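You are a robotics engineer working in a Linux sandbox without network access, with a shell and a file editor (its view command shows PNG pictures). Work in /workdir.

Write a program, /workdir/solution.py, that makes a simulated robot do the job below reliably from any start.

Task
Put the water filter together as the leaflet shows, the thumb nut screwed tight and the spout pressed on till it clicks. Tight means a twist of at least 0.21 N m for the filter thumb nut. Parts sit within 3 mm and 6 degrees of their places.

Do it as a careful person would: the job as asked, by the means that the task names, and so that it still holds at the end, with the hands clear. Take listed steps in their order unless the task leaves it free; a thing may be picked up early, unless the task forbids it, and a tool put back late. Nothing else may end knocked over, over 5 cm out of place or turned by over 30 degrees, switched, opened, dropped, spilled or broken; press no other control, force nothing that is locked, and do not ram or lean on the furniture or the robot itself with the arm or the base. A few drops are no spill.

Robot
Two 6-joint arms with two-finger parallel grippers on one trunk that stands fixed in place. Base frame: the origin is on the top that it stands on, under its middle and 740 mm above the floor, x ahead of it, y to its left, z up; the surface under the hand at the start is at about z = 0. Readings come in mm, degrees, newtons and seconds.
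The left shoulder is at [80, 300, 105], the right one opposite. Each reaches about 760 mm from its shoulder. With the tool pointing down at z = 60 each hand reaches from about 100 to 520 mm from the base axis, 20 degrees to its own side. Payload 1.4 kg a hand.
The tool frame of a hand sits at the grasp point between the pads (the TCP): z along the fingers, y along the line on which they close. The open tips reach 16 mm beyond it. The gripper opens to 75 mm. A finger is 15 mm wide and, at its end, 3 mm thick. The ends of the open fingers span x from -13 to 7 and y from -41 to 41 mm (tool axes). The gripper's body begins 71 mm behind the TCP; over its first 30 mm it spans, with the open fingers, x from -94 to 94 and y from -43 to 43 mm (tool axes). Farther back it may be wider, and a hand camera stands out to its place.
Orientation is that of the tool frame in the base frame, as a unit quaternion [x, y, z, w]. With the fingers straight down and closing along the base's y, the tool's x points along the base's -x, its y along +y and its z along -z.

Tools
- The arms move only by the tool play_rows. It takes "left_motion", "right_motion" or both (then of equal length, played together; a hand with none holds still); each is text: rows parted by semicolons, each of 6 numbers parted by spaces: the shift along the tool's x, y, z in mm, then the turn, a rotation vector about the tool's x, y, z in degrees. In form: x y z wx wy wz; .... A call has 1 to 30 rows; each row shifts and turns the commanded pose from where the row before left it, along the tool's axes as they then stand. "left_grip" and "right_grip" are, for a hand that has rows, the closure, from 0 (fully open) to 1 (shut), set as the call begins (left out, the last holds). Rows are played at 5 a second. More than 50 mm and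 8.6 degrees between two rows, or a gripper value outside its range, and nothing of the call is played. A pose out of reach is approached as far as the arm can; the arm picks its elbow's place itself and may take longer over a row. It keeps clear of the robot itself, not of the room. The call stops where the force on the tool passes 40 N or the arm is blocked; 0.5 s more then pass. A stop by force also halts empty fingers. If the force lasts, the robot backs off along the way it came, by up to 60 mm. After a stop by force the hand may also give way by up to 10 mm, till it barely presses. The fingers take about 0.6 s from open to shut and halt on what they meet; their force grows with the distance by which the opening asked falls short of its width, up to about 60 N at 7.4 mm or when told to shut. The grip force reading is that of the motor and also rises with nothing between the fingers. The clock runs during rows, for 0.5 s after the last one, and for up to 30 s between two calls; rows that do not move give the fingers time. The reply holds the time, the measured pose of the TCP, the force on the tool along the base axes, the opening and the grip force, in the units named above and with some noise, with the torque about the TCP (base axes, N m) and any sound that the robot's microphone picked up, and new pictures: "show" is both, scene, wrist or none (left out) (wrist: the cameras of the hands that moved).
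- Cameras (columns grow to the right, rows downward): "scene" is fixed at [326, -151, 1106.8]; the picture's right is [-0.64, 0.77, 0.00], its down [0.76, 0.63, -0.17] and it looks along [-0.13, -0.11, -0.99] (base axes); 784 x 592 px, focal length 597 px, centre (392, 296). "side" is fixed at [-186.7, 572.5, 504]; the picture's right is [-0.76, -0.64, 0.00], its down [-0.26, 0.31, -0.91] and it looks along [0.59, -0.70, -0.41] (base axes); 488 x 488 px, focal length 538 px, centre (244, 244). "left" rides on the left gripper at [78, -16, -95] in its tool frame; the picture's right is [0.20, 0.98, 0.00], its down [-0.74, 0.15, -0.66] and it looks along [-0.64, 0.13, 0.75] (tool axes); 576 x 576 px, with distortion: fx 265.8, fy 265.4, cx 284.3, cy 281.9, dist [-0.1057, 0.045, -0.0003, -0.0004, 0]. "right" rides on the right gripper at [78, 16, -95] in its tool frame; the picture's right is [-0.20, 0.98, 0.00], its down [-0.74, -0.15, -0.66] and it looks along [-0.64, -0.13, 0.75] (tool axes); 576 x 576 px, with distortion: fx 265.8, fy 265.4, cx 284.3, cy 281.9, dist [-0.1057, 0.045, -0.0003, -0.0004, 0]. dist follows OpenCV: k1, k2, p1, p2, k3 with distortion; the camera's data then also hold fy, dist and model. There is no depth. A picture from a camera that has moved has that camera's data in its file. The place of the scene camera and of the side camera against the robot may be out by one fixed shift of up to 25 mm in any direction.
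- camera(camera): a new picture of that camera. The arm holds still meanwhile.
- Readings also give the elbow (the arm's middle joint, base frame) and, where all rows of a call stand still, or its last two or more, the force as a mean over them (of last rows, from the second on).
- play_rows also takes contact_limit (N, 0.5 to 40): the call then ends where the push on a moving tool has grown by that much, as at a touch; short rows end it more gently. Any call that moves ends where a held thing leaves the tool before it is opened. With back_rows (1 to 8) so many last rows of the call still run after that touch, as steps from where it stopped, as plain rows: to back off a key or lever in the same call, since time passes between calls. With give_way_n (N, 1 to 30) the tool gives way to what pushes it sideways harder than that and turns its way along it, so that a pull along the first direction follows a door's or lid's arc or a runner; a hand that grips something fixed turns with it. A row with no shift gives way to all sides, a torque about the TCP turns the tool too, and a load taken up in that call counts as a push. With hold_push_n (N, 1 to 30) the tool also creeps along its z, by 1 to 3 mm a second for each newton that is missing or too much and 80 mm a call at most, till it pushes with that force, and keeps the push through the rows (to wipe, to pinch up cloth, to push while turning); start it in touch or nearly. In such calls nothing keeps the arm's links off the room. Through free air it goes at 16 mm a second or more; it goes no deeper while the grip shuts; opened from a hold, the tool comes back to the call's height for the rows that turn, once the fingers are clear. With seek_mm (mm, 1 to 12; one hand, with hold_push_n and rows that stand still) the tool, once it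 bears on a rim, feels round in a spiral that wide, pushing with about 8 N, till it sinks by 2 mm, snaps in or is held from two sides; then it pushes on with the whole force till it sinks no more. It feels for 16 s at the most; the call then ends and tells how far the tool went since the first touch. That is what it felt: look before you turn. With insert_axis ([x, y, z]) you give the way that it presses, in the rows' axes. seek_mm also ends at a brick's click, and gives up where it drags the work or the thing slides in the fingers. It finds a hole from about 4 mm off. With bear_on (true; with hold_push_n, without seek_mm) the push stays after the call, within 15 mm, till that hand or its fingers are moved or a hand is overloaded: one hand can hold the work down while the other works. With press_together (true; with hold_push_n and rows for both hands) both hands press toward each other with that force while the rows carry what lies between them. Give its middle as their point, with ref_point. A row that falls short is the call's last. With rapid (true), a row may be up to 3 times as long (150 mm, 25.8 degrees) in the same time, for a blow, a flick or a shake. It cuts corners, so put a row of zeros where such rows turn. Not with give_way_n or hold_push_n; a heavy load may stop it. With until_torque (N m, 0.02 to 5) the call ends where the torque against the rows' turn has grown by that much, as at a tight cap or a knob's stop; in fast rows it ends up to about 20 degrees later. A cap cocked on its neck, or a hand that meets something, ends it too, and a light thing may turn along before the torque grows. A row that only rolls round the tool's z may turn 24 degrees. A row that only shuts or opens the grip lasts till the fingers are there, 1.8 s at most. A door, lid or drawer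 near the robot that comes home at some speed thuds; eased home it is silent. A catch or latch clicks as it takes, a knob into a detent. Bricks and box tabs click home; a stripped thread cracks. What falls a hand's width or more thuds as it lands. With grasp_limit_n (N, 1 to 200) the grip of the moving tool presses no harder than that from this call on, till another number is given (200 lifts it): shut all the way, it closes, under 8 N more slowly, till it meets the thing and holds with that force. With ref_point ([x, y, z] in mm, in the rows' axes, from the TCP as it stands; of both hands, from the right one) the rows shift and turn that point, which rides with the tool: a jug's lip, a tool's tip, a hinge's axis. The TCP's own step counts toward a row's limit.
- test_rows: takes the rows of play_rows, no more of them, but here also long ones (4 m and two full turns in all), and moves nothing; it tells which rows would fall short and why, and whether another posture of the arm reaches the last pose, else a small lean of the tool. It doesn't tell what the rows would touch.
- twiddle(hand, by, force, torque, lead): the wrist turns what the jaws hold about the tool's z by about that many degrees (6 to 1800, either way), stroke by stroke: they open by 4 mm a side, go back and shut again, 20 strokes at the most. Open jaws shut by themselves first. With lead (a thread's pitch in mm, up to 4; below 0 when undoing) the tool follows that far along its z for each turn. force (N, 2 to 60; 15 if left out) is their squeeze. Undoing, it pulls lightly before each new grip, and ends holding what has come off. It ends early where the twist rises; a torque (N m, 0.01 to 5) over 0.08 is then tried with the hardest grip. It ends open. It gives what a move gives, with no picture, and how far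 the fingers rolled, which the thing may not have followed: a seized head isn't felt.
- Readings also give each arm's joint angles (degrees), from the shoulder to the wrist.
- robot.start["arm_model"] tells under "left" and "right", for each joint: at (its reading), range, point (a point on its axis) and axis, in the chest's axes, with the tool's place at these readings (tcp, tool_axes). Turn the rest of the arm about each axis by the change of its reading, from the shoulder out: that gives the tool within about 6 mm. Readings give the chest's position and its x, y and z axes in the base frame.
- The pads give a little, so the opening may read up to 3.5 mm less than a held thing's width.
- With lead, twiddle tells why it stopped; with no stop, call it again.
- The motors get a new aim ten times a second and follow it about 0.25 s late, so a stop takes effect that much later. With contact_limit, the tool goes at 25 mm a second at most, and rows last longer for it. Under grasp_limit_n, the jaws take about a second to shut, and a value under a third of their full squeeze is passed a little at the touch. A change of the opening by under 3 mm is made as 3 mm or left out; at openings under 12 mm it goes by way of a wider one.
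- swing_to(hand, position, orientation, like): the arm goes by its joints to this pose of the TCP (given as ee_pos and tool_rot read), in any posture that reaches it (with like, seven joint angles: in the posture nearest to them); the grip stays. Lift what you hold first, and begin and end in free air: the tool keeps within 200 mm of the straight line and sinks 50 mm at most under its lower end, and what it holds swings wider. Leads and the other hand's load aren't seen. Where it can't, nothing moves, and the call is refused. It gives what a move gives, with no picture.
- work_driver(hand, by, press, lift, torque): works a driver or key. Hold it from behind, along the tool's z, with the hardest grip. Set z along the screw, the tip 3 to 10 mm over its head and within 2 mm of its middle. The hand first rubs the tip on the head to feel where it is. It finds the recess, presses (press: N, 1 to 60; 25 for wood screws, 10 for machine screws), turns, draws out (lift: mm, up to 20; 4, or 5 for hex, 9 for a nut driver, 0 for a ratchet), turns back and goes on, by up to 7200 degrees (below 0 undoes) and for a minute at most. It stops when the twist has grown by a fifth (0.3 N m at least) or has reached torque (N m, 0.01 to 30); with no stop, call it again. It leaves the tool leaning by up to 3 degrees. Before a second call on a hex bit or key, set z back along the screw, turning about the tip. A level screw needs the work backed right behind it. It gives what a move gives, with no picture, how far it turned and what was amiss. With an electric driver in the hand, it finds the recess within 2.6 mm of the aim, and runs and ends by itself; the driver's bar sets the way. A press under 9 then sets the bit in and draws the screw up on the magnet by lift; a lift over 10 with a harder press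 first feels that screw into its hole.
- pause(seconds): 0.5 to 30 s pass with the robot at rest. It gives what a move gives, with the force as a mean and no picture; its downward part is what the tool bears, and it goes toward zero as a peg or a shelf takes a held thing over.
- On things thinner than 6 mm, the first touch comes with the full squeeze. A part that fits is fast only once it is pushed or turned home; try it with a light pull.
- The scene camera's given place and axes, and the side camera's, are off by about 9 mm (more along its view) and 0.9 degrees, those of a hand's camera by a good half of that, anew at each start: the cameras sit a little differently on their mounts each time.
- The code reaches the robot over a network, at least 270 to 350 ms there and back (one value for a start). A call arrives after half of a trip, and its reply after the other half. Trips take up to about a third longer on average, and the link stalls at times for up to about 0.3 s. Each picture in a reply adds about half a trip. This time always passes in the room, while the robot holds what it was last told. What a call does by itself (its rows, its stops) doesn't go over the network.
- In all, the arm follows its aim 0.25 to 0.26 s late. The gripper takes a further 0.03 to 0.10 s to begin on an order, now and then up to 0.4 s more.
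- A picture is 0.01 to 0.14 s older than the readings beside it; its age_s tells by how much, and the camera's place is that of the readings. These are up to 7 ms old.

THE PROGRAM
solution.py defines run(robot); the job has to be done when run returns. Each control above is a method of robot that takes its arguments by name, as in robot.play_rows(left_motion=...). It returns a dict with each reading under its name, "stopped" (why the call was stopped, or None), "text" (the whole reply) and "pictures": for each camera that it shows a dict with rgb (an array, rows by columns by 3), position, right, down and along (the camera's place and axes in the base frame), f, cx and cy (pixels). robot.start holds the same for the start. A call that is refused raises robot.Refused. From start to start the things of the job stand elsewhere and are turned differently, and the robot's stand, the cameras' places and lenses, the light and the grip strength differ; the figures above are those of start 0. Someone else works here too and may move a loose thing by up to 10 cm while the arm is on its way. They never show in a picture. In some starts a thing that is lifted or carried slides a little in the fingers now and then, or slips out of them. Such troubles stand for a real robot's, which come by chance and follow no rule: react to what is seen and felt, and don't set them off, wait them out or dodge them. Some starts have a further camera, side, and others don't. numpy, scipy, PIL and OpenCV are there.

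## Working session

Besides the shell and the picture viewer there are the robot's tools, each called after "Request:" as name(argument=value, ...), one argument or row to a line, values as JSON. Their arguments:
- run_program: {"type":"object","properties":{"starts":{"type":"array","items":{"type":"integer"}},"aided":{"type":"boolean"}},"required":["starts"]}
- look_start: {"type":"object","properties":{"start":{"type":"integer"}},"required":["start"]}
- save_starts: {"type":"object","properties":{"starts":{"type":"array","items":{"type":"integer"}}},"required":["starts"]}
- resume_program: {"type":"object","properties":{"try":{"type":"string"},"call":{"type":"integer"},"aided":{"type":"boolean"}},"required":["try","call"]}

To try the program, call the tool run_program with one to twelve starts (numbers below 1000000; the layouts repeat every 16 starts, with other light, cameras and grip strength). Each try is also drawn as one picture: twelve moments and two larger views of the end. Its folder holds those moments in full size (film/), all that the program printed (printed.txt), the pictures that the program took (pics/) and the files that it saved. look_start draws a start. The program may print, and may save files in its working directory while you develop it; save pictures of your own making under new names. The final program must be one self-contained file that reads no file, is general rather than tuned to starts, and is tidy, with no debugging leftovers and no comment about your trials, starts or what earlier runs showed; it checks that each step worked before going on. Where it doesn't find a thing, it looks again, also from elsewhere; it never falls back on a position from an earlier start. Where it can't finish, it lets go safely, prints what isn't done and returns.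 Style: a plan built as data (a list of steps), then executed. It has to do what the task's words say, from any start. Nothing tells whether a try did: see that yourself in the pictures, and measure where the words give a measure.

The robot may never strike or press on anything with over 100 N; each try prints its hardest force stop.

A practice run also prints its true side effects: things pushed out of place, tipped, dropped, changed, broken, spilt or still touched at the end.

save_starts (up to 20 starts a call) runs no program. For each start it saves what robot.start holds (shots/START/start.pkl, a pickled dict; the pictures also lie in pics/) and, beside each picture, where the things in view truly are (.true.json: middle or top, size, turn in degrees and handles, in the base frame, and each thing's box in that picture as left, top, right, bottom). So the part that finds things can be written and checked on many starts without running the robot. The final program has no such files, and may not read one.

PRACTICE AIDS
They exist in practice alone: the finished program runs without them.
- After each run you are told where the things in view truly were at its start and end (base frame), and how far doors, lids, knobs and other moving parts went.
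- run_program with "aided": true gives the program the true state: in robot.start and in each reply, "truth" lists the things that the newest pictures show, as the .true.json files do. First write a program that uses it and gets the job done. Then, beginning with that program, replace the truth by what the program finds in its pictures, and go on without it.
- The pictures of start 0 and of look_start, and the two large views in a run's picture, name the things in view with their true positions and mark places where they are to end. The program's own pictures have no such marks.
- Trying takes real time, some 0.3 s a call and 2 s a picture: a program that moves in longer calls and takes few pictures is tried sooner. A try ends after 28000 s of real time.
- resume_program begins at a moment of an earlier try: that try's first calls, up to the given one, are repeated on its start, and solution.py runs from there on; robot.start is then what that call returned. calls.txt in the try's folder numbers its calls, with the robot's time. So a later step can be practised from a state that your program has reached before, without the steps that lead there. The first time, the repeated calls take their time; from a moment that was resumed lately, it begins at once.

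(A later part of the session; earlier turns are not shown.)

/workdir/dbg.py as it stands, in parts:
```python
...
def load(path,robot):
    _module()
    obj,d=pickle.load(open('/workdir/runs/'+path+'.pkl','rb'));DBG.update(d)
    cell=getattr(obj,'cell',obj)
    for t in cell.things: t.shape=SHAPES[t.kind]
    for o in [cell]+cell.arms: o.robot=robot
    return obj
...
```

```bash
cd /workdir && cat src/f_arm.py src/g_cell.py
```

```text
# ---------------------------------------------------------------- arms

class Arm:
    """One arm: where its hand truly is, and how to lead its joints through their friction."""

    BAND = np.array([0.55, 1.3, 1.1, 1.6, 1.35, 1.0])
    SAG = np.array([0.0, 0.07, 0.22, 0.28, 0.48, 0.0])
    LASH = np.array([0.18, 0.05, 0.03, 0.06, 0.2, 0.05])
    SLACK = np.array([0.07, 0.04, 0.04, 0.08, 0.1, 0.1])

    def __init__(self, robot, belief, name):
        self.robot, self.belief, self.name = robot, belief, name
        self.side = 1 if name == "left" else -1
        self.stand = np.round(robot.start["chest position"]) + [60.0, 300.0 * self.side, 0.0]
        self.foot = Frame(belief, Pose(turn(EY, -0.6), self.stand), [8.0, 4.0, 2.0, 0.35, 0.7, 0.05])
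        self.errors = np.array([np.zeros(6), self.SAG, self.LASH, np.zeros(6)])
        belief.join(self, np.r_[0.6, 0.8, 1.2, 2.0, 1.8, 2.8, 0.4 * self.SAG, 0.5 * self.LASH, self.SLACK])
        self.play = np.stack([np.zeros(6), self.BAND], 1)
        self.doubt = np.array([np.diag([0.5, 0.15 * band]) ** 2 for band in self.BAND])
        self.lean = np.zeros(6)
        self.read(robot.start)
        self.command, self.home = self.q.copy(), self.q[0]
        mount = self.read_pose.inverse() * told_pose(robot.start["pictures"][name])
        self.camera = Frame(belief, mount, [4.5, 3.5, 5.0, 0.35, 0.35, 0.35], self)
        self.fingers = Thing(belief, "fingers", Pose(), np.zeros(6), self, finger_shape(OPEN, self.side))
        self.held, self.finger_looks = None, 0

    # -- the true pose

    def shift(self, step):
        self.errors += step.reshape(4, 6)
        self.links = None

    def terms(self, q, lean):
        """What each row of `errors` is multiplied by: offset, sag, backlash and slack."""
        return np.array([np.ones(6), Kinematics.loads(q), -lean, np.ones(6)])

    def angles(self):
        return self.q + np.sum(self.errors * self.terms(self.q, self.lean), 0)

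    def linkage(self):
        if self.links is None:
            self.links = Kinematics.linkage(self.angles())
        return self.links

    @property
    def pose(self):
        return self.foot.pose * self.linkage()[2]

    def jacobian(self):
        points, axes, tool = self.linkage()
        turned = self.foot.pose.axes
        joints = np.vstack([turned @ np.radians(np.cross(axes, tool.origin - points)).T, turned @ axes.T])
        result = levered(self.foot.jacobian(), turned @ tool.origin)
        result[:, self.slots] = np.hstack([joints * term for term in self.terms(self.q, self.lean)])
        return result

    def aim(self, pose):
        """The motor angles at which the tool truly has this pose."""
        links = Kinematics.inverse(self.foot.pose.inverse() * pose)
        return links - np.sum(self.errors * self.terms(links, np.zeros(6)), 0)

    def reached(self, q):
        """The true pose of the tool at these motor angles."""
        return self.foot.pose * Kinematics.forward(q + np.sum(self.errors * self.terms(q, np.zeros(6)), 0))

    def trimmed(self, goal, point, tilt=0.8, yaw=6.0):
        """A pose close to the goal that asks no joint for a step too small to free it.

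        `point` is the spot of the tool that matters most; `tilt` and `yaw` are the degrees
        that count as much as a third of a millimetre there.
        """
        want, have = Kinematics.inverse(self.foot.pose.inverse() * goal), self.angles()
        points, axes, tool = Kinematics.linkage(want)
        effect = np.vstack([np.radians(np.cross(axes, tool(point) - points)).T * 3.0, axes.T / [[tilt], [tilt], [yaw]]])
        choices = []
        for moving in map(np.array, product((False, True), repeat=6)):
            miss = have - want
            miss[moving] = np.linalg.lstsq(effect[:, moving], -effect[:, ~moving] @ miss[~moving], rcond=None)[0]
            if np.all(np.abs(want + miss - have)[moving] > 0.3):
                choices.append((np.sum((effect @ miss) ** 2) + np.sum((0.15 * effect[:, moving]) ** 2), want + miss))
        return self.foot.pose * Kinematics.forward(min(choices, key=lambda choice: choice[0])[1])

    # -- driving

    def read(self, reply):
        self.reply = dict(reply, pictures=dict(reply.get("pictures") or {}))
        self.read_pose = Pose(Rotation.from_quat(reply[self.name + "_tool_rot"]).as_matrix(), reply[self.name + "_ee_pos"])
        self.gap = reply[self.name + "_finger_gap"]
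        self.force = np.array(reply[self.name + "_ft_force"], float)
        self.torque = np.array(reply[self.name + "_torque"], float)
        self.q = Kinematics.inverse(Pose(self.read_pose.axes, self.read_pose.origin - self.stand))
        self.links = None

    def moved(self, reply):
        """Take in the reply to a call that may have moved the arm."""
        before = self.q
        self.read(reply)
        travel = self.q - before
        self.lean = np.clip(self.lean + travel / 0.25, -1.0, 1.0)
        keep = np.exp(-np.abs(travel) / 6.0 - 0.03)
        self.errors[3] *= keep
        self.belief.loosen(self.slots[18:], self.SLACK * np.sqrt(1 - keep ** 2), keep)

    def send(self, commands, grip=None, **options):
        """Play a list of commanded joint angles as rows; tell whether all were played."""
        poses = [Kinematics.forward(q) for q in [self.command] + list(commands)]
        steps = [a.inverse() * b for a, b in zip(poses, poses[1:])]
        options[self.name + "_motion"] = "; ".join(
            " ".join("%.3f" % v for v in np.r_[step.origin, rotvec(step.axes)]) for step in steps)
        if grip is not None:
            options[self.name + "_grip"] = float(np.clip(1.0 - grip / OPEN, 0.0, 1.0))
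        self.moved(self.robot.play_rows(**options))
        self.command = np.array(commands[-1])
        whole = not self.reply["stopped"] and not any("out of reach" in key for key in self.reply)
        if not whole:
            self.lose_command()
        return whole

    def lose_command(self):
        self.command = self.q.copy()
        self.play[:, 0] = 0.0
        self.doubt[:, 0, :] = self.doubt[:, :, 0] = 0.0
        self.doubt[:, 0, 0] = 1.0

    def learn(self, sense, stuck, travel):
        """Update offset and band width of the joints that were last led in `sense`."""
        for j in range(6):
            self.doubt[j] += np.diag([0.002, 0.001]) * min(travel + 3.0, 25.0)
            if sense[j]:
                row = np.array([1.0, sense[j]])
                gain = self.doubt[j] @ row / (row @ self.doubt[j] @ row + 0.15 ** 2)
                self.play[j] += gain * (self.command[j] - self.q[j] - 0.15 * sense[j] * stuck[j] - row @ self.play[j])
                self.doubt[j] -= np.outer(gain, row @ self.doubt[j])
        self.play[:, 1] = np.clip(self.play[:, 1], 0.4 * self.BAND, 2.5 * self.BAND)

    def follow(self, path, rest=3, free=True, **options):
        """Take the joints through a list of angles, leading each by its dead band."""
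        start = self.q.copy()
        commands, sense, run = [], np.zeros(6), np.zeros(6)
        last = start - self.errors[2] * self.lean
        for q in path:
            moving = np.abs(q - last) > 0.08
            now = np.where(moving, np.sign(q - last), sense)
            run = np.where(now == sense, run, 0.0) + np.abs(q - last) * moving
            sense, last = now, np.where(moving, q, last)
            lead = np.where(sense, q + sense * (self.play[:, 1] + self.errors[2]), start)
            commands.append(np.clip(lead + self.play[:, 0], Kinematics.LOW + 0.3, Kinematics.HIGH - 0.3))
        commands = self.spaced(commands) + [commands[-1]] * rest
        whole = True
        while whole and commands:
            count = len(commands) if len(commands) <= 30 else 26
            whole = self.send(commands[:count], **{key: value for key, value in options.items()
                                                   if key != "show" or count == len(commands)})
            commands = commands[count:]
        if whole and free:
            self.learn(sense * (run > 0.2), np.abs(self.q - start) < 0.1, np.abs(self.q - start).max())
        return whole

    def spaced(self, commands):
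        """The same commands with further ones between them, so that no row is too long."""
        result, last = [], self.command
        for q in commands:
            step = Kinematics.forward(q).minus(Kinematics.forward(last))
            count = int(max(np.linalg.norm(step[:3]) / 42.0, np.linalg.norm(step[3:]) / 7.5, np.abs(q - last).max() / 9.0)) + 1
            result += [last + (q - last) * (k + 1) / count for k in range(count)]
            last = q
        return result

    def line(self, start, end, speed):
        """Joint angles along a straight line, a set for each row, slowing down toward the end."""
        step = end.minus(start)
        count = int(max(np.linalg.norm(step[:3]) / speed, np.linalg.norm(step[3:]) / 6.0)) + 1
        shares = [(k + 1) / count for k in range(count - 1)] + [1 - 0.35 / count, 1 - 0.1 / count, 1.0]
        return [self.aim(start.nudged(step * share)) for share in shares]

    def glide(self, pose, speed=20.0, **options):
        if Kinematics.margin(self.aim(pose)) < -3.0:
            raise Trouble("the %s arm does not reach far enough" % self.name)
        return self.follow(self.line(self.pose, pose, speed), **options)

    def grip(self, width, rows=5, **options):
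        return self.send([self.command] * rows, grip=width, **options)


# ---------------------------------------------------------------- the work place

class Trouble(Exception):
    """A step could not be done."""


def hand_balls(gap, side):
    """The hand as balls (x, y, z, radius) in the tool's axes."""
    finger = np.array([[2, 1.5, 14, 2], [-3, 1.5, 14, 2], [2, 2.5, 5, 3], [-10, 2.5, 6, 3], [1, 3.5, -8, 4], [-21, 3.5, -8, 4],
                       [-1, 7, -24, 7], [-18, 7, -24, 7], [-33, 7, -24, 7], [-4, 11, -42, 10], [-26, 11, -42, 10],
                       [-48, 11, -42, 10], [-6, 14, -58, 12], [-34, 14, -58, 12], [-62, 14, -58, 12]], float)
    body = [[x, y, -75.0, 13.0] for x in np.linspace(-82, -6, 6) for y in np.linspace(-33, 33, 5)]
    rest = [[-44, 0, -125, 45], [-44, 0, -170, 45], [25, 5 * -side, -125, 14], [55, 10 * -side, -115, 14], [84, 16 * -side, -103, 19]]
    return np.vstack([(finger + [0, gap / 2, 0, 0]) * [1, f, 1, 1] for f in (-1, 1)] + [body, rest])


def thing_balls(thing):
    """A held thing as small balls along its edges, in its holder's axes."""
    middles = thing.shape.pieces[::3, :3]
    return np.c_[thing.local(middles), np.abs(thing.shape.pieces[::3, 6])]


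def room_to(thing, points):
    """How far each point is from a thing."""
    local = thing.pose.inverse()(points)
    if thing.kind == "tray":
        rim = np.abs(np.max(np.abs(local[:, :2]) - [111.0, 131.0], 1)) - 4.0
        return np.hypot(np.maximum(rim, 0.0), np.maximum(local[:, 2] - 19.0, 0.0))
    if thing.kind == "ribs":
        return np.linalg.norm(np.maximum(np.abs(np.abs(local) - [9.0, 0.0, 0.0]) - [1.5, 28.0, RIBS], 0.0), axis=1)
    x, inner, outer, low, high = np.array(thing.shape.tubes + thing.shape.hull).T[:, :, None]
    out, up = np.hypot(local[:, 0] - x, local[:, 1]) - outer, np.maximum(local[:, 2] - high, low - local[:, 2])
    return np.min(np.hypot(np.maximum(out, 0.0), np.maximum(up, 0.0)) + np.minimum(np.maximum(out, up), 0.0), 0)


def self_room(q, balls):
    """How far the hand's balls are from the arm's own foot and upper arm."""
    elbow, _, tool = Kinematics.chain(q)
    points, room = tool(balls[:, :3]), np.inf
    for start, end, radius in ((-105.0 * EZ, np.zeros(3), 58.0), (20.0 * heading(q[0]), elbow, 50.0)):
        share = np.clip((points - start) @ (end - start) / np.sum((end - start) ** 2), 0.0, 1.0)
        room = min(room, np.min(np.linalg.norm(points - start - np.outer(share, end - start), axis=1) - balls[:, 3]) - radius)
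    return room


class Cell:
    """The robot and the things around it: looking, and getting about without touching."""

    ORDER = ["resin cartridge", "ring", "lid", "mineral cartridge", "base", "tray", "disc",
             "carbon cartridge", "nut", "spout", "sleeve"]

    def __init__(self, robot):
        self.robot, self.belief = robot, Belief()
        self.arms = [Arm(robot, self.belief, name) for name in ("left", "right")]
        self.scene = Frame(self.belief, told_pose(robot.start["pictures"]["scene"]), [16.0, 16.0, 20.0, 0.7, 0.7, 0.7])
        self.things = []

    def all(self, kind):
        return [thing for thing in self.things if thing.kind == kind]

    def other(self, arm):
        return self.arms[1 - self.arms.index(arm)]

    # -- looking

    def picture(self, arm):
        """A new view from a hand's camera, with the hand itself left out."""
        if arm.name not in arm.reply["pictures"]:
            arm.send([arm.command], show="wrist")
        view = View(arm.reply["pictures"].pop(arm.name), arm.camera)
        if arm.gap > OPEN - 1.0 and arm.finger_looks < 4:
            absorb(self.belief, view, [arm.fingers], [])
            arm.finger_looks += arm.fingers.found
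        for block in hand_blocks(arm.gap):
            view.block(arm.camera.local.inverse()(block))
        return view

    def look(self, arm):
        view = self.picture(arm)
        self.belief.loosen(arm.slots[:6], np.full(6, 0.02))
        for thing in self.things:
            if not thing.parent:
                thing.loosen(lying(0.15, 0.05 * thing.shape.turned))
        absorb(self.belief, view, [thing for kind in self.ORDER for thing in self.all(kind)], self.things)
        return view

    def overview(self):
        """A new view from the scene camera, with the arms left out."""
        view = View(self.robot.camera(camera="scene")["pictures"]["scene"], self.scene)
        cube = np.mgrid[-1:2:2, -1:2:2, -1:2:2].reshape(3, -1).T
        for arm in self.arms:
            joints = arm.foot.pose(arm.linkage()[0][[0, 2, 3]])
            for a, b in zip(joints, [*joints[1:], arm.pose.origin]):
                view.block(self.scene.pose.inverse()(np.vstack([a + 35.0 * cube, b + 35.0 * cube])))
        return view

    def adopt(self, view, thing, pose):
        """Take a thing to be where a search of this view has shown it."""
        thing.put(pose, lying(60.0, 20.0 * thing.shape.turned))
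        self.belief.cover, _ = refine(self.belief, view, [thing], self.things, self.belief.cover,
                                      np.zeros(len(self.belief.cover)), (1.3, 1.0, 0.8))
        thing.loosen(lying(0.3, 0.3 * thing.shape.turned) * np.linalg.norm(view.camera.pose.origin - pose.origin) / view.focal[0])

    def add(self, view, kind, pose):
        self.things.append(Thing(self.belief, kind, pose, np.zeros(6)))
        self.adopt(view, self.things[-1], pose)
        return self.things[-1]

    def on_tray(self, points, margin=0.0):
        return np.any([np.all(np.abs(tray.pose.inverse()(points)[..., :2]) < np.array([108.0, 128.0]) - margin, -1)
                       for tray in self.all("tray")] or [np.zeros(points.shape[:-1], bool)], 0)

    def vacant(self, points, kind, but=None):
        """Which of these places no known thing takes up."""
        free = np.ones(len(points), bool)
        for thing in self.things:
            if thing is not but and not thing.parent and (thing.kind == "tray") == (kind == "tray"):
                free &= np.linalg.norm((points - thing.pose.origin)[:, :2], axis=1) > 0.85 * (thing.shape.radius + SHAPES[kind].radius)
        return free

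    def spot(self, view, kind, least):
        """Search a view for one more thing of a kind: tray and base on the table, the rest on the trays."""
        def allowed(points):
            return self.vacant(points, kind) & (self.on_tray(points, 8.0) == (kind not in ("tray", "base")))
        z = {"tray": 0.0, "base": 0.0, "ring": RIBS, "disc": RIBS}.get(kind, TRAY_FLOOR)
        found = sightings(view, kind, np.array([80.0, -800.0]), np.array([540.0, 750.0]), z, allowed)
        return self.add(view, kind, found[0][1]) if found and found[0][0] > least else None

    # -- getting about

    def clearance(self, arm, pose, gap=None, skip=(), floor=TRAY_FLOOR):
        """The least distance of the hand, and of what it holds, from the table and the things."""
        balls = hand_balls(arm.gap if gap is None else gap, arm.side)
        if arm.held and arm.held not in skip:
            balls = np.vstack([balls, thing_balls(arm.held)])
        points = pose(balls[:, :3])
        room = points[:, 2] - floor
        for thing in self.things:
            if thing is not arm.held and thing not in skip:
                room = np.minimum(room, room_to(thing, points))
        return np.min(room - balls[:, 3])

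    def ease(self, arm, pose):
        """Degrees to the nearest joint stop at a pose, or less where the hand nears its own arm."""
        q = arm.aim(pose)
        return min(Kinematics.margin(q), self_room(q, hand_balls(OPEN, arm.side)[::2]) / 2.0)

    def raised(self, arm, pose, z):
        """The pose lifted to a height, leaning outward as far as the wrist needs there."""
        across = heading(bearing(pose.origin - arm.stand) - 90.0)
        poses = [Pose(turn(across, lean) @ pose.axes, at_height(pose.origin, max(z, pose.origin[2]))) for lean in range(0, 60, 3)]
        return next((p for p in poses if Kinematics.margin(arm.aim(p)) > 4.0), None)

    def travel(self, arm, goal, **options):
        """Take the hand to a pose in free air, no higher over the things than is needed."""
        start, routes = arm.pose, []
        if self.ease(arm, goal) < -3.0:
            raise Trouble("the %s arm does not reach far enough" % arm.name)
        for z in [0.0] + list(np.arange(max(min(start.origin[2], goal.origin[2]), 60.0) + 20.0, 330.0, 25.0)):
            first, last = (self.raised(arm, pose, z) if z > pose.origin[2] else pose for pose in (start, goal))
            if first and last:
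                a, b = arm.aim(first), arm.aim(last)
                count = int(max(np.abs(b - a).max() / 5.5, np.linalg.norm(last.origin - first.origin) / 32.0)) + 2
                middle = [a + (b - a) * share for share in np.sin(np.linspace(0, np.pi / 2, count + 3)[1:]) ** 2]
                path = ((arm.line(start, first, 25.0)[:-2] if first is not start else []) + middle
                        + (arm.line(last, goal, 25.0) if last is not goal else []))
                balls = hand_balls(OPEN, arm.side)[::2]
                room = min(min(self.clearance(arm, arm.reached(q)), self_room(q, balls) + 15.0) for q in path)
                routes.append((min(room, 22.0), -z, path))
                if room > min(22.0, self.clearance(arm, start) - 1.5, self.clearance(arm, goal) - 1.5):
                    break
        if not routes:
            raise Trouble("no way for the %s arm" % arm.name)
        return arm.follow(max(routes, key=lambda route: route[:2])[2], **options)

    def rise(self, arm):
        """Straight up out of whatever stands around the hand."""
        start = arm.pose
        arm.follow([arm.aim(self.raised(arm, start, z)) for z in np.linspace(start.origin[2], 225.0, 9)[1:]])

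    def park(self, arm):
        out = arm.home + 12.0 * arm.side
        self.travel(arm, Pose(attitude(out, 26.0), at_height(arm.stand + 235.0 * heading(out), 240.0)))

    def vantage(self, arm, point, swing=0.0, height=205.0):
        """A pose from which the hand's camera looks down at a point."""
        choices = sorted(product((12.0, 18.0, 24.0, 32.0, 40.0, 48.0), (0.0, -20.0, 20.0, -40.0, 40.0, -65.0, 65.0), (24.0, 17.0, 10.0)),
                         key=lambda c: c[0] / 25.0 + abs(c[1]) / 20.0 - c[2] / 9.0)
        for pitch, aside, tilt in choices:
            yaw = bearing(point - arm.stand) + swing + aside
            ahead = (height + 55.0 - point[2]) * np.tan(np.radians(pitch + tilt)) - 110.0
            pose = Pose(attitude(yaw, pitch), at_height(point - ahead * heading(yaw), height))
            if self.ease(arm, pose) > 4.0 and self.clearance(arm, pose) > 15.0:
                return pose
        return None

    def inspect(self, arm, point, swing=0.0, height=205.0):
        pose = self.vantage(arm, point, swing, height)
        if pose:
            self.travel(arm, pose)
            return self.look(arm)
        return None

    def nearest_arm(self, point):
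        return min(self.arms, key=lambda arm: np.linalg.norm(point - arm.stand))
```

```bash
cd /workdir && cat src/h_job.py dbg.py x2.py
```

```text
# ---------------------------------------------------------------- holds

class Grip:
    """How a kind of part is held: `holds` are poses of the tool in the part's axes, best first."""

    def __init__(self, width, spare, force, holds):
        self.width, self.open, self.force, self.holds = width, min(width + spare, OPEN), force, holds


def pinch(axes, point, depth=11.0):
    """The tool's pose with a point between the pads, `depth` beyond the TCP."""
    return Pose(axes, np.asarray(point, float) - axes @ [(depth - 15.0) / 2.0, 0.0, depth])


def round_grip(width, force, z, pitches, depth=11.0):
    return Grip(width, 16.0, force, [pinch(attitude(0.0, pitch), [0.0, 0.0, z], depth) for pitch in pitches])


GRIPS = {
    "ring": Grip(4.0, 9.0, 15.0, [pinch(turn(EY, -25.0) @ attitude(yaw, 0.0), [-26.0, 0.0, 2.0], 13.0) for yaw in (90.0, -90.0)]),
    "disc": round_grip(44.0, 18.0, 4.2, (16.0, 24.0, 32.0), 13.5),
    "sleeve": round_grip(56.0, 15.0, 85.0, (26.0, 34.0, 42.0)),
    "lid": round_grip(59.0, 20.0, 12.0, (14.0, 22.0, 30.0)),
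    "nut": round_grip(31.0, 20.0, 12.0, (8.0, 14.0, 22.0)),
}
GRIPS.update({name + " cartridge": round_grip(44.0, 18.0, 20.0, (16.0, 24.0, 32.0, 40.0)) for name in ("carbon", "resin", "mineral")})
ROD_TOP = 164.0


class Job:
    def __init__(self, cell):
        self.cell = cell
        self.base = cell.all("base")[0]

    # -- choosing

    def stance(self, arm, hold, places, grip, skip):
        """The best turn of a round part, and its merit, for holding it at each of some places."""
        cell, choices = self.cell, []
        radial = bearing(places[0] - arm.stand)
        for aside in sorted(np.arange(-120.0, 121.0, 10.0), key=abs):
            if choices and max(choices)[0] > 8.0 - abs(aside) / 30.0:
                break
            poses = [Pose(turn(EZ, radial + aside), place) * hold for place in places]
            merit = min(min(cell.ease(arm, pose) for pose in poses), 8.0)
            if merit > 0.0:
                merit = min(merit, 8.0 * min(cell.clearance(arm, pose, gap, skip) for pose in poses for gap in (grip.open, grip.width)) + 4.0)
            choices.append((merit - abs(aside) / 30.0, radial + aside))
        return max(choices)

    def choose(self, thing):
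        grip, choices = GRIPS[thing.kind], []
        for arm in self.cell.arms:
            for rank, hold in enumerate(grip.holds):
                at_pick = self.stance(arm, hold, [thing.pose.origin], grip, [thing])
                at_rod = self.stance(arm, hold, [self.base.pose([0.0, 0.0, z]) for z in (ROD_TOP + 20.0, ROD_TOP)], grip, [thing])
                choices.append((min(at_pick[0], at_rod[0]) - 0.7 * rank, arm, hold, at_pick[1], at_rod[1]))
        best = max(choices, key=lambda choice: choice[0])
        note("choose", thing.kind, best[1].name, np.array([c[0] for c in choices]), np.array(best[3:]))
        return best[1:]

    # -- picking

    def take(self, thing, arm, hold, yaw):
        cell, grip = self.cell, GRIPS[thing.kind]

        def goal(lift):
            return Pose(turn(EZ, yaw), thing.pose.origin + lift * EZ) * hold
        clear = thing.shape.height - hold([0.0, 0.0, 16.0])[2]
        point = np.array([0.0, 0.0, 12.0])
        cell.travel(arm, goal(clear + 45.0), grip=grip.open)
        cell.look(arm)
        arm.glide(goal(clear + 8.0))
        cell.look(arm)
        arm.glide(arm.trimmed(goal(0.0), point), 8.0)
        note("at", arm.pose.minus(goal(0.0)))
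        arm.grip(0.0, rows=8, grasp_limit_n=grip.force)
        note("gap", arm.gap, arm.reply[arm.name + "_finger_force"])
        thing.put(thing.pose if thing.shape.turned else Pose(turn(EZ, yaw), thing.pose.origin), [1.5, 1.5, 1.5, 2.0, 3.0, 2.0], arm)
        arm.held = thing
        arm.glide(arm.pose.nudged(np.r_[0.0, 0.0, 45.0, 0.0, 0.0, 0.0]))
        cell.look(arm)
        note("in hand", thing.local.minus(hold.inverse()), np.degrees(thing.pose.axes[:2, 2]))

    # -- placing

    def over(self, arm, z, yaw=None):
        """The tool's pose with the held part upright on the rod's axis, its foot at a height."""
        held = arm.held
        axes = turn(np.cross(held.pose.axes[:, 2], EZ), np.degrees(1.0)) @ held.pose.axes
        if yaw is not None:
            axes = turn(EZ, yaw - bearing(axes[:, 0])) @ axes
        return Pose(axes, self.base.pose([0.0, 0.0, z])) * held.local.inverse()

    def miss(self, arm):
        return np.linalg.norm((arm.held.pose.origin - self.base.pose.origin)[:2])

    def lower(self, arm, z, speed=8.0, **options):
        arm.glide(arm.trimmed(self.over(arm, z), arm.held.local.origin), speed, **options)
        note_offset(self, arm, z)

    def bring(self, arm, yaw):
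        cell = self.cell
        cell.travel(arm, self.over(arm, ROD_TOP + 20.0, yaw))
        arm.held.loosen([0.5, 0.3, 0.5, 0.5, 2.0, 0.5])
        cell.look(arm)
        self.lower(arm, ROD_TOP + 6.0)
        cell.look(arm)
        for _ in range(3):
            if self.miss(arm) > 0.7:
                self.lower(arm, ROD_TOP + 6.0)

    def lowest(self, arm, seat):
        """The least height to which the hand can take the held part without meeting anything."""
        return next(z for z in np.arange(seat, ROD_TOP, 1.5)
                    if self.cell.clearance(arm, self.over(arm, z), GRIPS[arm.held.kind].open, [arm.held]) > 2.0)

    def release(self, arm, seat):
        thing = arm.held
        arm.grip(GRIPS[thing.kind].open)
        arm.held = None
        thing.put(self.base.pose * Pose(None, [0.0, 0.0, seat]), [0.6, 0.6, 1.0, 0.7, 0.7, 0.0], self.base)
        arm.glide(self.cell.raised(arm, arm.pose, 205.0))
        self.cell.look(arm)

    def thread(self, thing, seat):
        arm, hold, at_pick, at_rod = self.choose(thing)
        self.take(thing, arm, hold, at_pick)
        self.bring(arm, at_rod)
        end = self.lowest(arm, seat + 1.0)
        for z in [z for z in (140.0, 120.0) if z > end + 4.0] + [end]:
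            self.lower(arm, z, free=False)
        self.release(arm, seat)


# ---- development harness
import pickle, os, time
np.set_printoptions(suppress=True, linewidth=220, precision=1)
KIND={'filter base':'base','seal ring':'ring','strainer disc':'disc','filter sleeve':'sleeve','filter lid':'lid','filter thumb nut':'nut','filter spout':'spout','cartridge tray':'tray','housing tray':'tray'}
DBG=dict(n=0,truth=[],calls=0)
def truth_pose(t):
    R=turn(EZ,t['yaw']);o=at_height(t['centre'],t['foot_top_z'][0])
    if t['name']=='filter base': o=o-R@[19.8,0,0]
    if t['name']=='filter spout': o=o-R@[17.7,0,0]
    return Pose(R,o)
def truth_of(thing):
    c=[t for t in DBG['truth'] if KIND.get(t['name'],t['name'])==thing.kind and 'foot_top_z' in t]
    return min(c,key=lambda t:np.linalg.norm(truth_pose(t).origin-thing.pose.origin)) if c else None
class Spy:
    def __init__(self,robot): DBG['truth']=robot.start.get('truth') or []; self.r=robot; self.start=robot.start; self.Refused=robot.Refused
    def __getattr__(self,k):
        if k.startswith('__') or k=='r': raise AttributeError(k)
        f=getattr(self.r,k)
        def g(**kw):
            rep=f(**kw);DBG['calls']+=1
            if rep.get('truth'):
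                new=rep['truth'];names=[t['name'] for t in new]
                DBG['truth']=new+[t for t in DBG['truth'] if t['name'] not in names or ('disc' in t['name'] and names.count(t['name'])<3 and min(np.linalg.norm(np.subtract(t['centre'],u['centre'])) for u in new if 'disc' in u['name'])>3 )]
            odd=[str(v)[:150] for kk,v in rep.items() if k!='test_rows' and v and ('reach' in kk or 'sound' in kk or 'heard' in kk or kk=='stopped')]
            if odd: print('  !',DBG['calls'],k,odd)
            DBG['last']=rep
            return rep
        return g
    def __getstate__(self): return {'x':1}
    def __setstate__(self,s): pass
def snap(cell,view,tag):
    im=(255*(view.rgb/255)**0.75).astype(np.uint8);im=cv2.resize(im,None,fx=2,fy=2,interpolation=cv2.INTER_CUBIC)
    for l in outlines(view,cell.things,cell.things):
        o,w=view.nearest_edges(l.pixels,l.along,l.normals,1)
        for p,g in zip(l.pixels,(w>.3)&(np.abs(o)<1)): cv2.circle(im,(int((p[0]+.25)*16),int((p[1]+.25)*16)),8,(0,255,0) if g else (255,0,255),-1,cv2.LINE_AA,3)
    if view.camera is not cell.scene: im=im[::-1,::-1]
    cv2.imwrite('o%03d_%s.jpg'%(DBG['n'],tag),im[...,::-1],[1,88]);DBG['n']+=1
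_look=Cell.look
def look(self,arm,*a,**k):
    b=arm.pose;v=_look(self,arm,*a,**k)
    if not DBG.get("quiet"): print('   look',DBG['n'],'c%d'%DBG['calls'],arm.name[0],'jump',arm.pose.minus(b),' '.join('%s%.0f'%(t.kind[:2] if t.found else t.kind[:2].upper(),t.match*10) for t in self.things if t.shown>.25))
    pickle.dump((dict(rgb=v.rgb,f=v.focal[0],fy=v.focal[1],cx=v.centre[0]+.5,cy=v.centre[1]+.5,dist=v.radial),v.eye.axes,v.eye.origin,v.open>.5,[(t.kind,t.pose.axes,t.pose.origin,t.found) for t in self.things],DBG['truth']),open('v%03d.pkl'%DBG['n'],'wb'))
    snap(self,v,arm.name[0]);return v
Cell.look=look
def report(cell,rel=None):
    out=[]
    for t in cell.things:
        tt=truth_of(t)
        if tt: out.append('%s%s'%(t.kind[:3],t.pose.origin-truth_pose(tt).origin))
    print('   est-true',' '.join(out))
def _module():
    import sys,types
    m=types.ModuleType('sol');m.__dict__.update({k:v for k,v in globals().items() if not k.startswith('__')});sys.modules['sol']=m
    for k,v in list(globals().items()):
        if isinstance(v,type) and v.__module__=='<run_path>': v.__module__='sol'
def save(obj,name):
    _module()
    pickle.dump((obj,dict(DBG,last=None)),open(name+'.pkl','wb'));print('saved',name,'at call',DBG['calls'])
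def load(path,robot):
    _module()
    obj,d=pickle.load(open('/workdir/runs/'+path+'.pkl','rb'));DBG.update(d)
    cell=getattr(obj,'cell',obj)
    for t in cell.things: t.shape=SHAPES[t.kind]
    for o in [cell]+cell.arms: o.robot=robot
    return obj
def note(*a): print('  ',*a)
def note_offset(job,arm,tag=''):
    t=arm.held;b=job.base;cell=job.cell
    J=t.jacobian()[:3]-levered(b.jacobian(),t.pose.origin-b.pose.origin)[:3]
    R=turn(EZ,arm.q[0]).T
    print('   to',tag,'c%d'%DBG['calls'],np.round(R@(t.pose.origin-b.pose.origin),1),'sd',np.sqrt(np.diag(R@J@cell.belief.cover@J.T@R.T)),'tilt',R[:2,:2]@np.degrees(t.pose.axes[:2,2]),'F',R@arm.force)
_send=Arm.send
def send(self,commands,*a,**k):
    ok=_send(self,commands,*a,**k)
    with open('joints.pkl','ab') as f: pickle.dump((self.name,DBG['calls'],ok,np.array(commands[-1]),self.q.copy(),self.force,self.torque),f)
    return ok
Arm.send=send
def survey(cell):
    for arm in cell.arms:
        cell.rise(arm);cell.park(arm)
    view=cell.overview()
    for kind in ['tray','tray','base','ring','resin cartridge','lid','mineral cartridge','disc','disc','disc','carbon cartridge','nut']:
        if cell.spot(view,kind,0.4) is None: print('MISSING',kind)
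    snap(cell,view,'s')
    for tray in cell.all('tray'):
        arm=cell.nearest_arm(tray.pose.origin)
        for k,(swing,h) in enumerate(((0,235),(30,215),(-30,215))):
            view=cell.inspect(arm,tray.pose.origin,swing,h)
        cell.inspect(arm,cell.all('base')[0].pose.origin+[0,0,40],0,215)
        cell.park(arm)
    off=cell.all('lid')[0].pose.origin-truth_pose(truth_of(cell.all('lid')[0])).origin
    for t in DBG['truth']:
        if t['name'] in('filter sleeve','filter spout'):
            p=truth_pose(t);k=KIND[t['name']]
            cell.things.append(Thing(cell.belief,k,Pose(p.axes,p.origin+off*[1,1,0]),lying(2,3*(k=='spout'))))
    report(cell)
def run(robot):
    robot=Spy(robot);cell=Cell(robot)
    survey(cell)
    save(cell,'s1')
    rng=np.random.default_rng(int(robot.start['left_ee_pos'][2]*10));out=[]
    arm=cell.arms[0]
    while len(out)<100:
        r=rng.uniform(100,230);pose=Pose(attitude(rng.uniform(-100,100),rng.uniform(5,45)),r*heading(0)+[0,0,rng.choice([20,20,40,90,180])-105])
        q=Kinematics.inverse(pose);room=self_room(q,hand_balls(OPEN,1))
        if Kinematics.margin(q)<2 or not -30<room<35: continue
        st=Kinematics.forward(arm.command).inverse()*pose
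        rep=robot.test_rows(left_motion=' '.join('%.2f'%v for v in np.r_[st.origin,rotvec(st.axes)]))
        out.append((q,room,rep['text']))
    pickle.dump(out,open('self.pkl','wb'))
```

```bash
cd /workdir && cat x5.py x6.py x7.py x8.py mk.sh off.py dev.py t2.py sub.py
```

```text
def run(robot):
    robot=Spy(robot);job=load('015_start0/p6',robot);cell=job.cell
    for k,(kind,seat) in enumerate([('sleeve',26),('lid',135)]):
        thing=min([t for t in cell.all(kind) if not t.parent],key=lambda t:np.linalg.norm(t.pose.origin-job.base.pose.origin))
        job.thread(thing,seat)
        save(job,'p%d'%(k+7))
    thing=cell.all('nut')[0]
    arm, hold, at_pick, at_rod = job.choose(thing)
    job.take(thing, arm, hold, at_pick)
    job.bring(arm, at_rod)
    save(job,'p9')
def run(robot):
    robot=Spy(robot);job=load('016_start0/p9',robot);cell=job.cell;arm=cell.arms[1];nut=arm.held
    np.set_printoptions(precision=2)
    def tell(tag): note_offset(job,arm,tag);print('      yaw %.1f'%bearing(nut.pose.axes[:,0]),'T',arm.torque,'gap',arm.gap,[(t['centre'],t['yaw'],{k:v for k,v in t.items() if k not in('name','centre','yaw','size','box','foot_top_z')}) for t in DBG['truth'] if 'nut' in t['name']])
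    y0=bearing(nut.pose.axes[:,0])
    arm.glide(job.over(arm,169,y0+45),10);job.lower(arm,168);cell.look(arm);tell('ready')
    for z in (163,158,153):
        job.lower(arm,z,4,free=False)
    cell.look(arm);tell('down')
    z=nut.pose.origin[2]
    for k in range(3):
        path=[arm.aim(job.over(arm,z-5,y0+45-30*k-a)) for a in np.linspace(5,30,6)]
        arm.follow(path,free=False);cell.look(arm);tell('turn')
    save(job,'n1')
    arm.grip(45);arm.held=None;nut.put(nut.pose,[.5,.5,1,2,2,0],job.base)
    cell.look(arm);print(job.base.pose.inverse()(nut.pose.origin),np.degrees(nut.pose.axes[:2,2]))
    save(job,'n2')
def run(robot):
    robot=Spy(robot);job=load('017_start0/n2',robot);cell=job.cell;arm=cell.arms[1];nut=cell.all('nut')[0];base=job.base
    np.set_printoptions(precision=2);DBG["quiet"]=1
    def tell(tag): print(tag,'c%d'%DBG['calls'],'nut',base.pose.inverse()(nut.pose.origin),'baseyaw %.1f'%bearing(base.pose.axes[:,0]),[(t['centre'],t['yaw'],{k:v for k,v in t.items() if k not in('name','centre','yaw','size','box','foot_top_z','tilt')}) for t in DBG['truth'] if 'nut' in t['name'] or 'base' in t['name']])
    rad=bearing(base.pose.origin-arm.stand)
    def at(a,dz=0): return pinch(attitude(rad+a,12),base.pose([0,0,nut.local.origin[2]+12+dz]))
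    print([round(Kinematics.margin(arm.aim(at(a)))) for a in range(-110,111,10)])
    for k in range(18):
        a0=bearing(-arm.pose.axes[:,0])-rad
        arm.follow([arm.aim(at(a)) for a in np.linspace(a0,70,int(abs(70-a0)/7)+2)[1:]]+[arm.aim(at(70))],grip=44)
        nut.loosen([.1,.1,.7,.1,.1,0]);base.loosen(lying(.7,2));cell.look(arm);tell('stroke %d'%k)
        save(job,'t%d'%k)
        arm.glide(arm.trimmed(at(70),[0,0,11]))
        arm.grip(0,rows=4,grasp_limit_n=20);T=[]
        for part in np.linspace(70,-70,21)[1:].reshape(4,5):
            ok=arm.follow([arm.aim(at(a,-2)) for a in part],rest=2,free=False,until_torque=0.35)
            T.append('%.2f(%.0f)'%(arm.torque[2],bearing(-arm.pose.axes[:,0])-rad))
            if not ok: break
        print('   T',' '.join(T),'F',arm.force,'off',base.pose.inverse()(arm.pose([-2,0,11])),arm.gap)
        arm.grip(44,rows=3)
        if not ok: break
    nut.loosen([.1,.1,.7,.1,.1,0]);base.loosen(lying(2,8));cell.look(arm);tell('end')
def run(robot):
    robot=Spy(robot);cell=load('010_start0/s1',robot);job=Job(cell);arm=cell.arms[1];base=job.base
    np.set_printoptions(precision=1)
    sp=cell.all('spout')[0];GRIPS['spout']=Grip(7.6,22,45,[])
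    hold=pinch(attitude(180,26),[0,0,92])
    job.take(sp,arm,hold,bearing(sp.pose.axes[:,0]))
    def over(z,yaw):
        return Pose(turn(EZ,yaw),base.pose([NIPPLE,0,z]))*sp.local.inverse()
    def tell(tag):
        p=base.pose.inverse()*sp.pose
        print(tag,'c%d'%DBG['calls'],p.origin-[72,0,0],'tilt',np.degrees(p.axes[:2,2]),'yaw %.1f'%bearing(p.axes[:,0]),'F',arm.force,[(t['centre'],t['yaw'],t.get('tilt'),t['foot_top_z']) for t in DBG['truth'] if 'spout' in t['name']])
    tgt=bearing(base.pose.axes[:,0])
    print([(d,round(min(cell.ease(arm,over(z,tgt+d)) for z in(26,60)))) for d in range(-180,180,20)])
    y=tgt-60
    cell.travel(arm,over(62,y));sp.loosen([.5,.3,.5,.5,2,1]);cell.look(arm);tell('hover')
    def low(z,y,**k): arm.glide(arm.trimmed(over(z,y),sp.local.origin,yaw=2),5,**k)
    low(46,y);cell.look(arm);tell('near');low(44,y);tell('near')
    save(job,'sp1')
    for z in (38,33,28,24):
        low(z,y,free=False);tell(z)
    cell.look(arm);tell('seen')
    save(job,'sp2')
    arm.grip(28);arm.held=None;sp.put(sp.pose,[1,1,1,2,2,3],base);cell.look(arm);tell('free')
    robot.pause(seconds=1);cell.look(arm);tell('free')
    save(job,'sp3')
#!/bin/bash
cd /workdir && cat src/*.py dbg.py $1 > solution.py && python3 -c "import ast;ast.parse(open('solution.py').read())"
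# offline access to the dev build:  from off import *
import runpy,glob,sys
_src=''.join(open(f).read() for f in sorted(glob.glob('/workdir/src/*.py')))+open('/workdir/dbg.py').read()
_n=__name__;__name__='<run_path>';exec(_src);__name__=_n
from mont import mont
import glob,pickle,json,sys,os
exec(''.join(open(f).read() for f in sorted(glob.glob('/workdir/src/*.py'))))
from mont import mont
from PIL import Image
np.set_printoptions(suppress=True,linewidth=200,precision=2)
def overlay(view,pixels,crop=None,scale=3,w=None,gamma=0.7,size=None,rot=False):
    if crop is None:
        c=(pixels.min(0)+pixels.max(0))/2; h=np.ptp(pixels,axis=0).max()/2+15
        crop=np.r_[c-h,c+h]
    x0,y0,x1,y1=crop
    if size: scale=size/(x1-x0)
    M=np.array([[scale,0,-x0*scale],[0,scale,-y0*scale]],float)
    im=cv2.warpAffine(view.rgb,M,(int(round((x1-x0)*scale)),int(round((y1-y0)*scale))),flags=cv2.INTER_CUBIC)
    im=(255*(im/255)**gamma).astype(np.uint8)
    for i,p in enumerate(pixels):
        q=(p-[x0,y0])*scale
        col=(0,255,0) if w is None or w[i]>0.4 else (255,0,255)
        cv2.circle(im,(int(q[0]*8),int(q[1]*8)),8,col,-1,cv2.LINE_AA,3)
    return im[::-1,::-1].copy() if rot else im
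class Still:
    def __init__(s,p): s.pose=p
    def jacobian(s): return np.zeros((6,1))
def loadview(f):
    pic,ax,o,op,things,truth=pickle.load(open(f,'rb'))
    v=View(pic,Still(Pose(ax,o)));v.open=op.astype(np.float32)
    return v,[(k,Pose(a,p),fd) for k,a,p,fd in things],truth
def zoomthing(f,kind,size=600,pick=0,shape=None,dots=True,gamma=0.8):
    v,T,_=loadview(f);c=sorted([p for k,p,_ in T if k==kind],key=lambda p:np.linalg.norm(p.origin-v.eye.origin))[pick]
    sh=shape or SHAPES[kind];pts,fa=sh.facing(c.inverse()(v.eye.origin));fa&=~sh.hides(c.inverse()(v.eye.origin),pts,-.7)
    px=v.project(v.eye.inverse()(c(pts[fa])))
    cc=(px.min(0)+px.max(0))/2;h=np.ptp(px,axis=0).max()/2+12
    return overlay(v,px if dots else px[:0],np.r_[cc-h,cc+h],size=size,rot=True,gamma=gamma)
from dev import *
import time
KIND={'filter base':'base','seal ring':'ring','strainer disc':'disc','filter sleeve':'sleeve','filter lid':'lid','filter thumb nut':'nut','filter spout':'spout','cartridge tray':'tray','housing tray':'tray'}
def truth_pose(t):
    R=turn(EZ,t['yaw']);o=at_height(t['centre'],t['foot_top_z'][0])
    if t['name']=='filter base': o=o-R@[19.8,0,0]
    if t['name']=='filter spout': o=o-R@[17.7,0,0]
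    return Pose(R,o)
if __name__=='__main__':
  for s in eval(sys.argv[1]):
    st=pickle.load(open(f'shots/{s}/start.pkl','rb'));pic=st['pictures']['scene']
    T=[(KIND.get(t['name'],t['name']),truth_pose(t)) for t in json.load(open(f'shots/{s}/pics/000_scene.true.json'))['things'] if 'foot_top_z' in t]
    B=Belief();cam=Frame(B,told_pose(pic),[12,12,18,.7,.7,.7]);v=View(pic,cam)
    out=[];t0=time.time();trays=[]
    for kind,z in (('tray',0),('base',0),('ring',13),('disc',13),('resin cartridge',6),('lid',6),('mineral cartridge',6),('carbon cartridge',6),('nut',6),('sleeve',6),('spout',6)):
        al=None if z==0 else (lambda o:np.any([np.all(np.abs(p.inverse()(o)[:,:2])<[105,125],1) for p in trays],0))
        f=sightings(v,kind,np.array([90,-750]),np.array([500,650]),z,al)
        if kind=='tray':
            trays=[f[0][1]]+[p for _,p in f if np.linalg.norm(p.origin-f[0][1].origin)>200][:1]
        tp=[p for k,p in T if k==kind]
        ok=[any(np.linalg.norm(p.origin-q.origin)<(45 if kind in('tray','base') else 38) and (kind not in('base','spout') or abs(wrap(bearing(p.axes[:,0])-bearing(q.axes[:,0])))<25) for q in tp) for _,p in f]
        g=[min([sc for (sc,p),o in zip(f,ok) if o and np.linalg.norm(p.origin-q.origin)<45 and sc>=max(s2 for s2,p2 in f if np.linalg.norm(p2.origin-q.origin)<45)] or [0]) for q in tp]
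        out.append('%s %2d/%2d'%(kind[:4],100*min(g or [0]),100*max([sc for (sc,_),o in zip(f,ok) if not o] or [0])))
    print('%2d'%s,' '.join(out),'%.0fs'%(time.time()-t0))
def sub(f,a,b,n=1):
    s=open(f).read(); assert s.count(a)>=1,(f,a); open(f,'w').write(s.replace(a,b) if n==0 else s.replace(a,b,n))
```

View /workdir/start0/pics/000_scene.png

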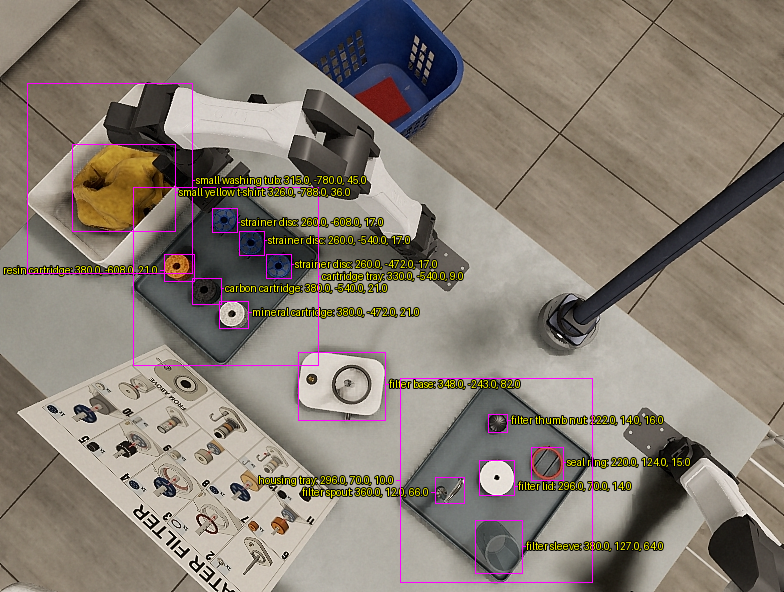

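```bash
cd /workdir && cat mont.py; python3 - <<'E'
import json,pickle,numpy as np,cv2
from mont import mont
j=json.load(open('shots/0/pics/000_scene.true.json'))
print([t['name'] for t in j['things']]); print({k:v for k,v in j.items() if k!='things'})
for t in j['things']:
    if 'spout' in t['name'] or 'base' in t['name']: print(t)
ims=[]
for s in range(16):
    st=pickle.load(open(f'shots/{s}/start.pkl','rb'));im=st['pictures']['scene']['rgb']
    ims.append(cv2.resize(im[300:592,0:392],None,fx=1.25,fy=1.25,interpolation=cv2.INTER_CUBIC))
big=np.vstack([np.hstack(ims[i*4:i*4+4]) for i in range(4)])
cv2.imwrite('v/leaf.png',big[...,::-1])
E
```

```text
import sys
from PIL import Image
def mont(files, out, cols=3, scale=1.0, rot=0, crop=None):
    ims=[Image.open(f).convert('RGB') if isinstance(f,str) else Image.fromarray(f) for f in files]
    if crop: ims=[i.crop(crop) for i in ims]
    if rot: ims=[i.rotate(rot) for i in ims]
    ims=[i.resize((int(i.width*scale),int(i.height*scale)),Image.LANCZOS) for i in ims]
    w=max(i.width for i in ims);h=max(i.height for i in ims)
    rows=(len(ims)+cols-1)//cols
    im=Image.new('RGB',(w*cols,h*rows))
    for k,i in enumerate(ims): im.paste(i,((k%cols)*w,(k//cols)*h))
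    im.save(out)
['filter base', 'seal ring', 'strainer disc', 'carbon cartridge', 'strainer disc', 'resin cartridge', 'strainer disc', 'mineral cartridge', 'filter sleeve', 'filter lid', 'filter thumb nut', 'filter spout', 'cartridge tray', 'small washing tub', 'small yellow t-shirt', 'housing tray']
{'time_s': 0.0}
{'name': 'filter base', 'centre': [348.0, -243.0, 82.0], 'size': [150.0, 100.0, 164.0], 'yaw': -57.0, 'tilt': 0, 'foot_top_z': [0.0, 164.0], 'box': [298, 352, 385, 420]}
{'name': 'filter spout', 'centre': [360.0, 12.0, 66.0], 'size': [53.0, 17.0, 120.0], 'yaw': -179.0, 'tilt': 0, 'foot_top_z': [6.0, 126.0], 'box': [435, 477, 464, 503]}
```

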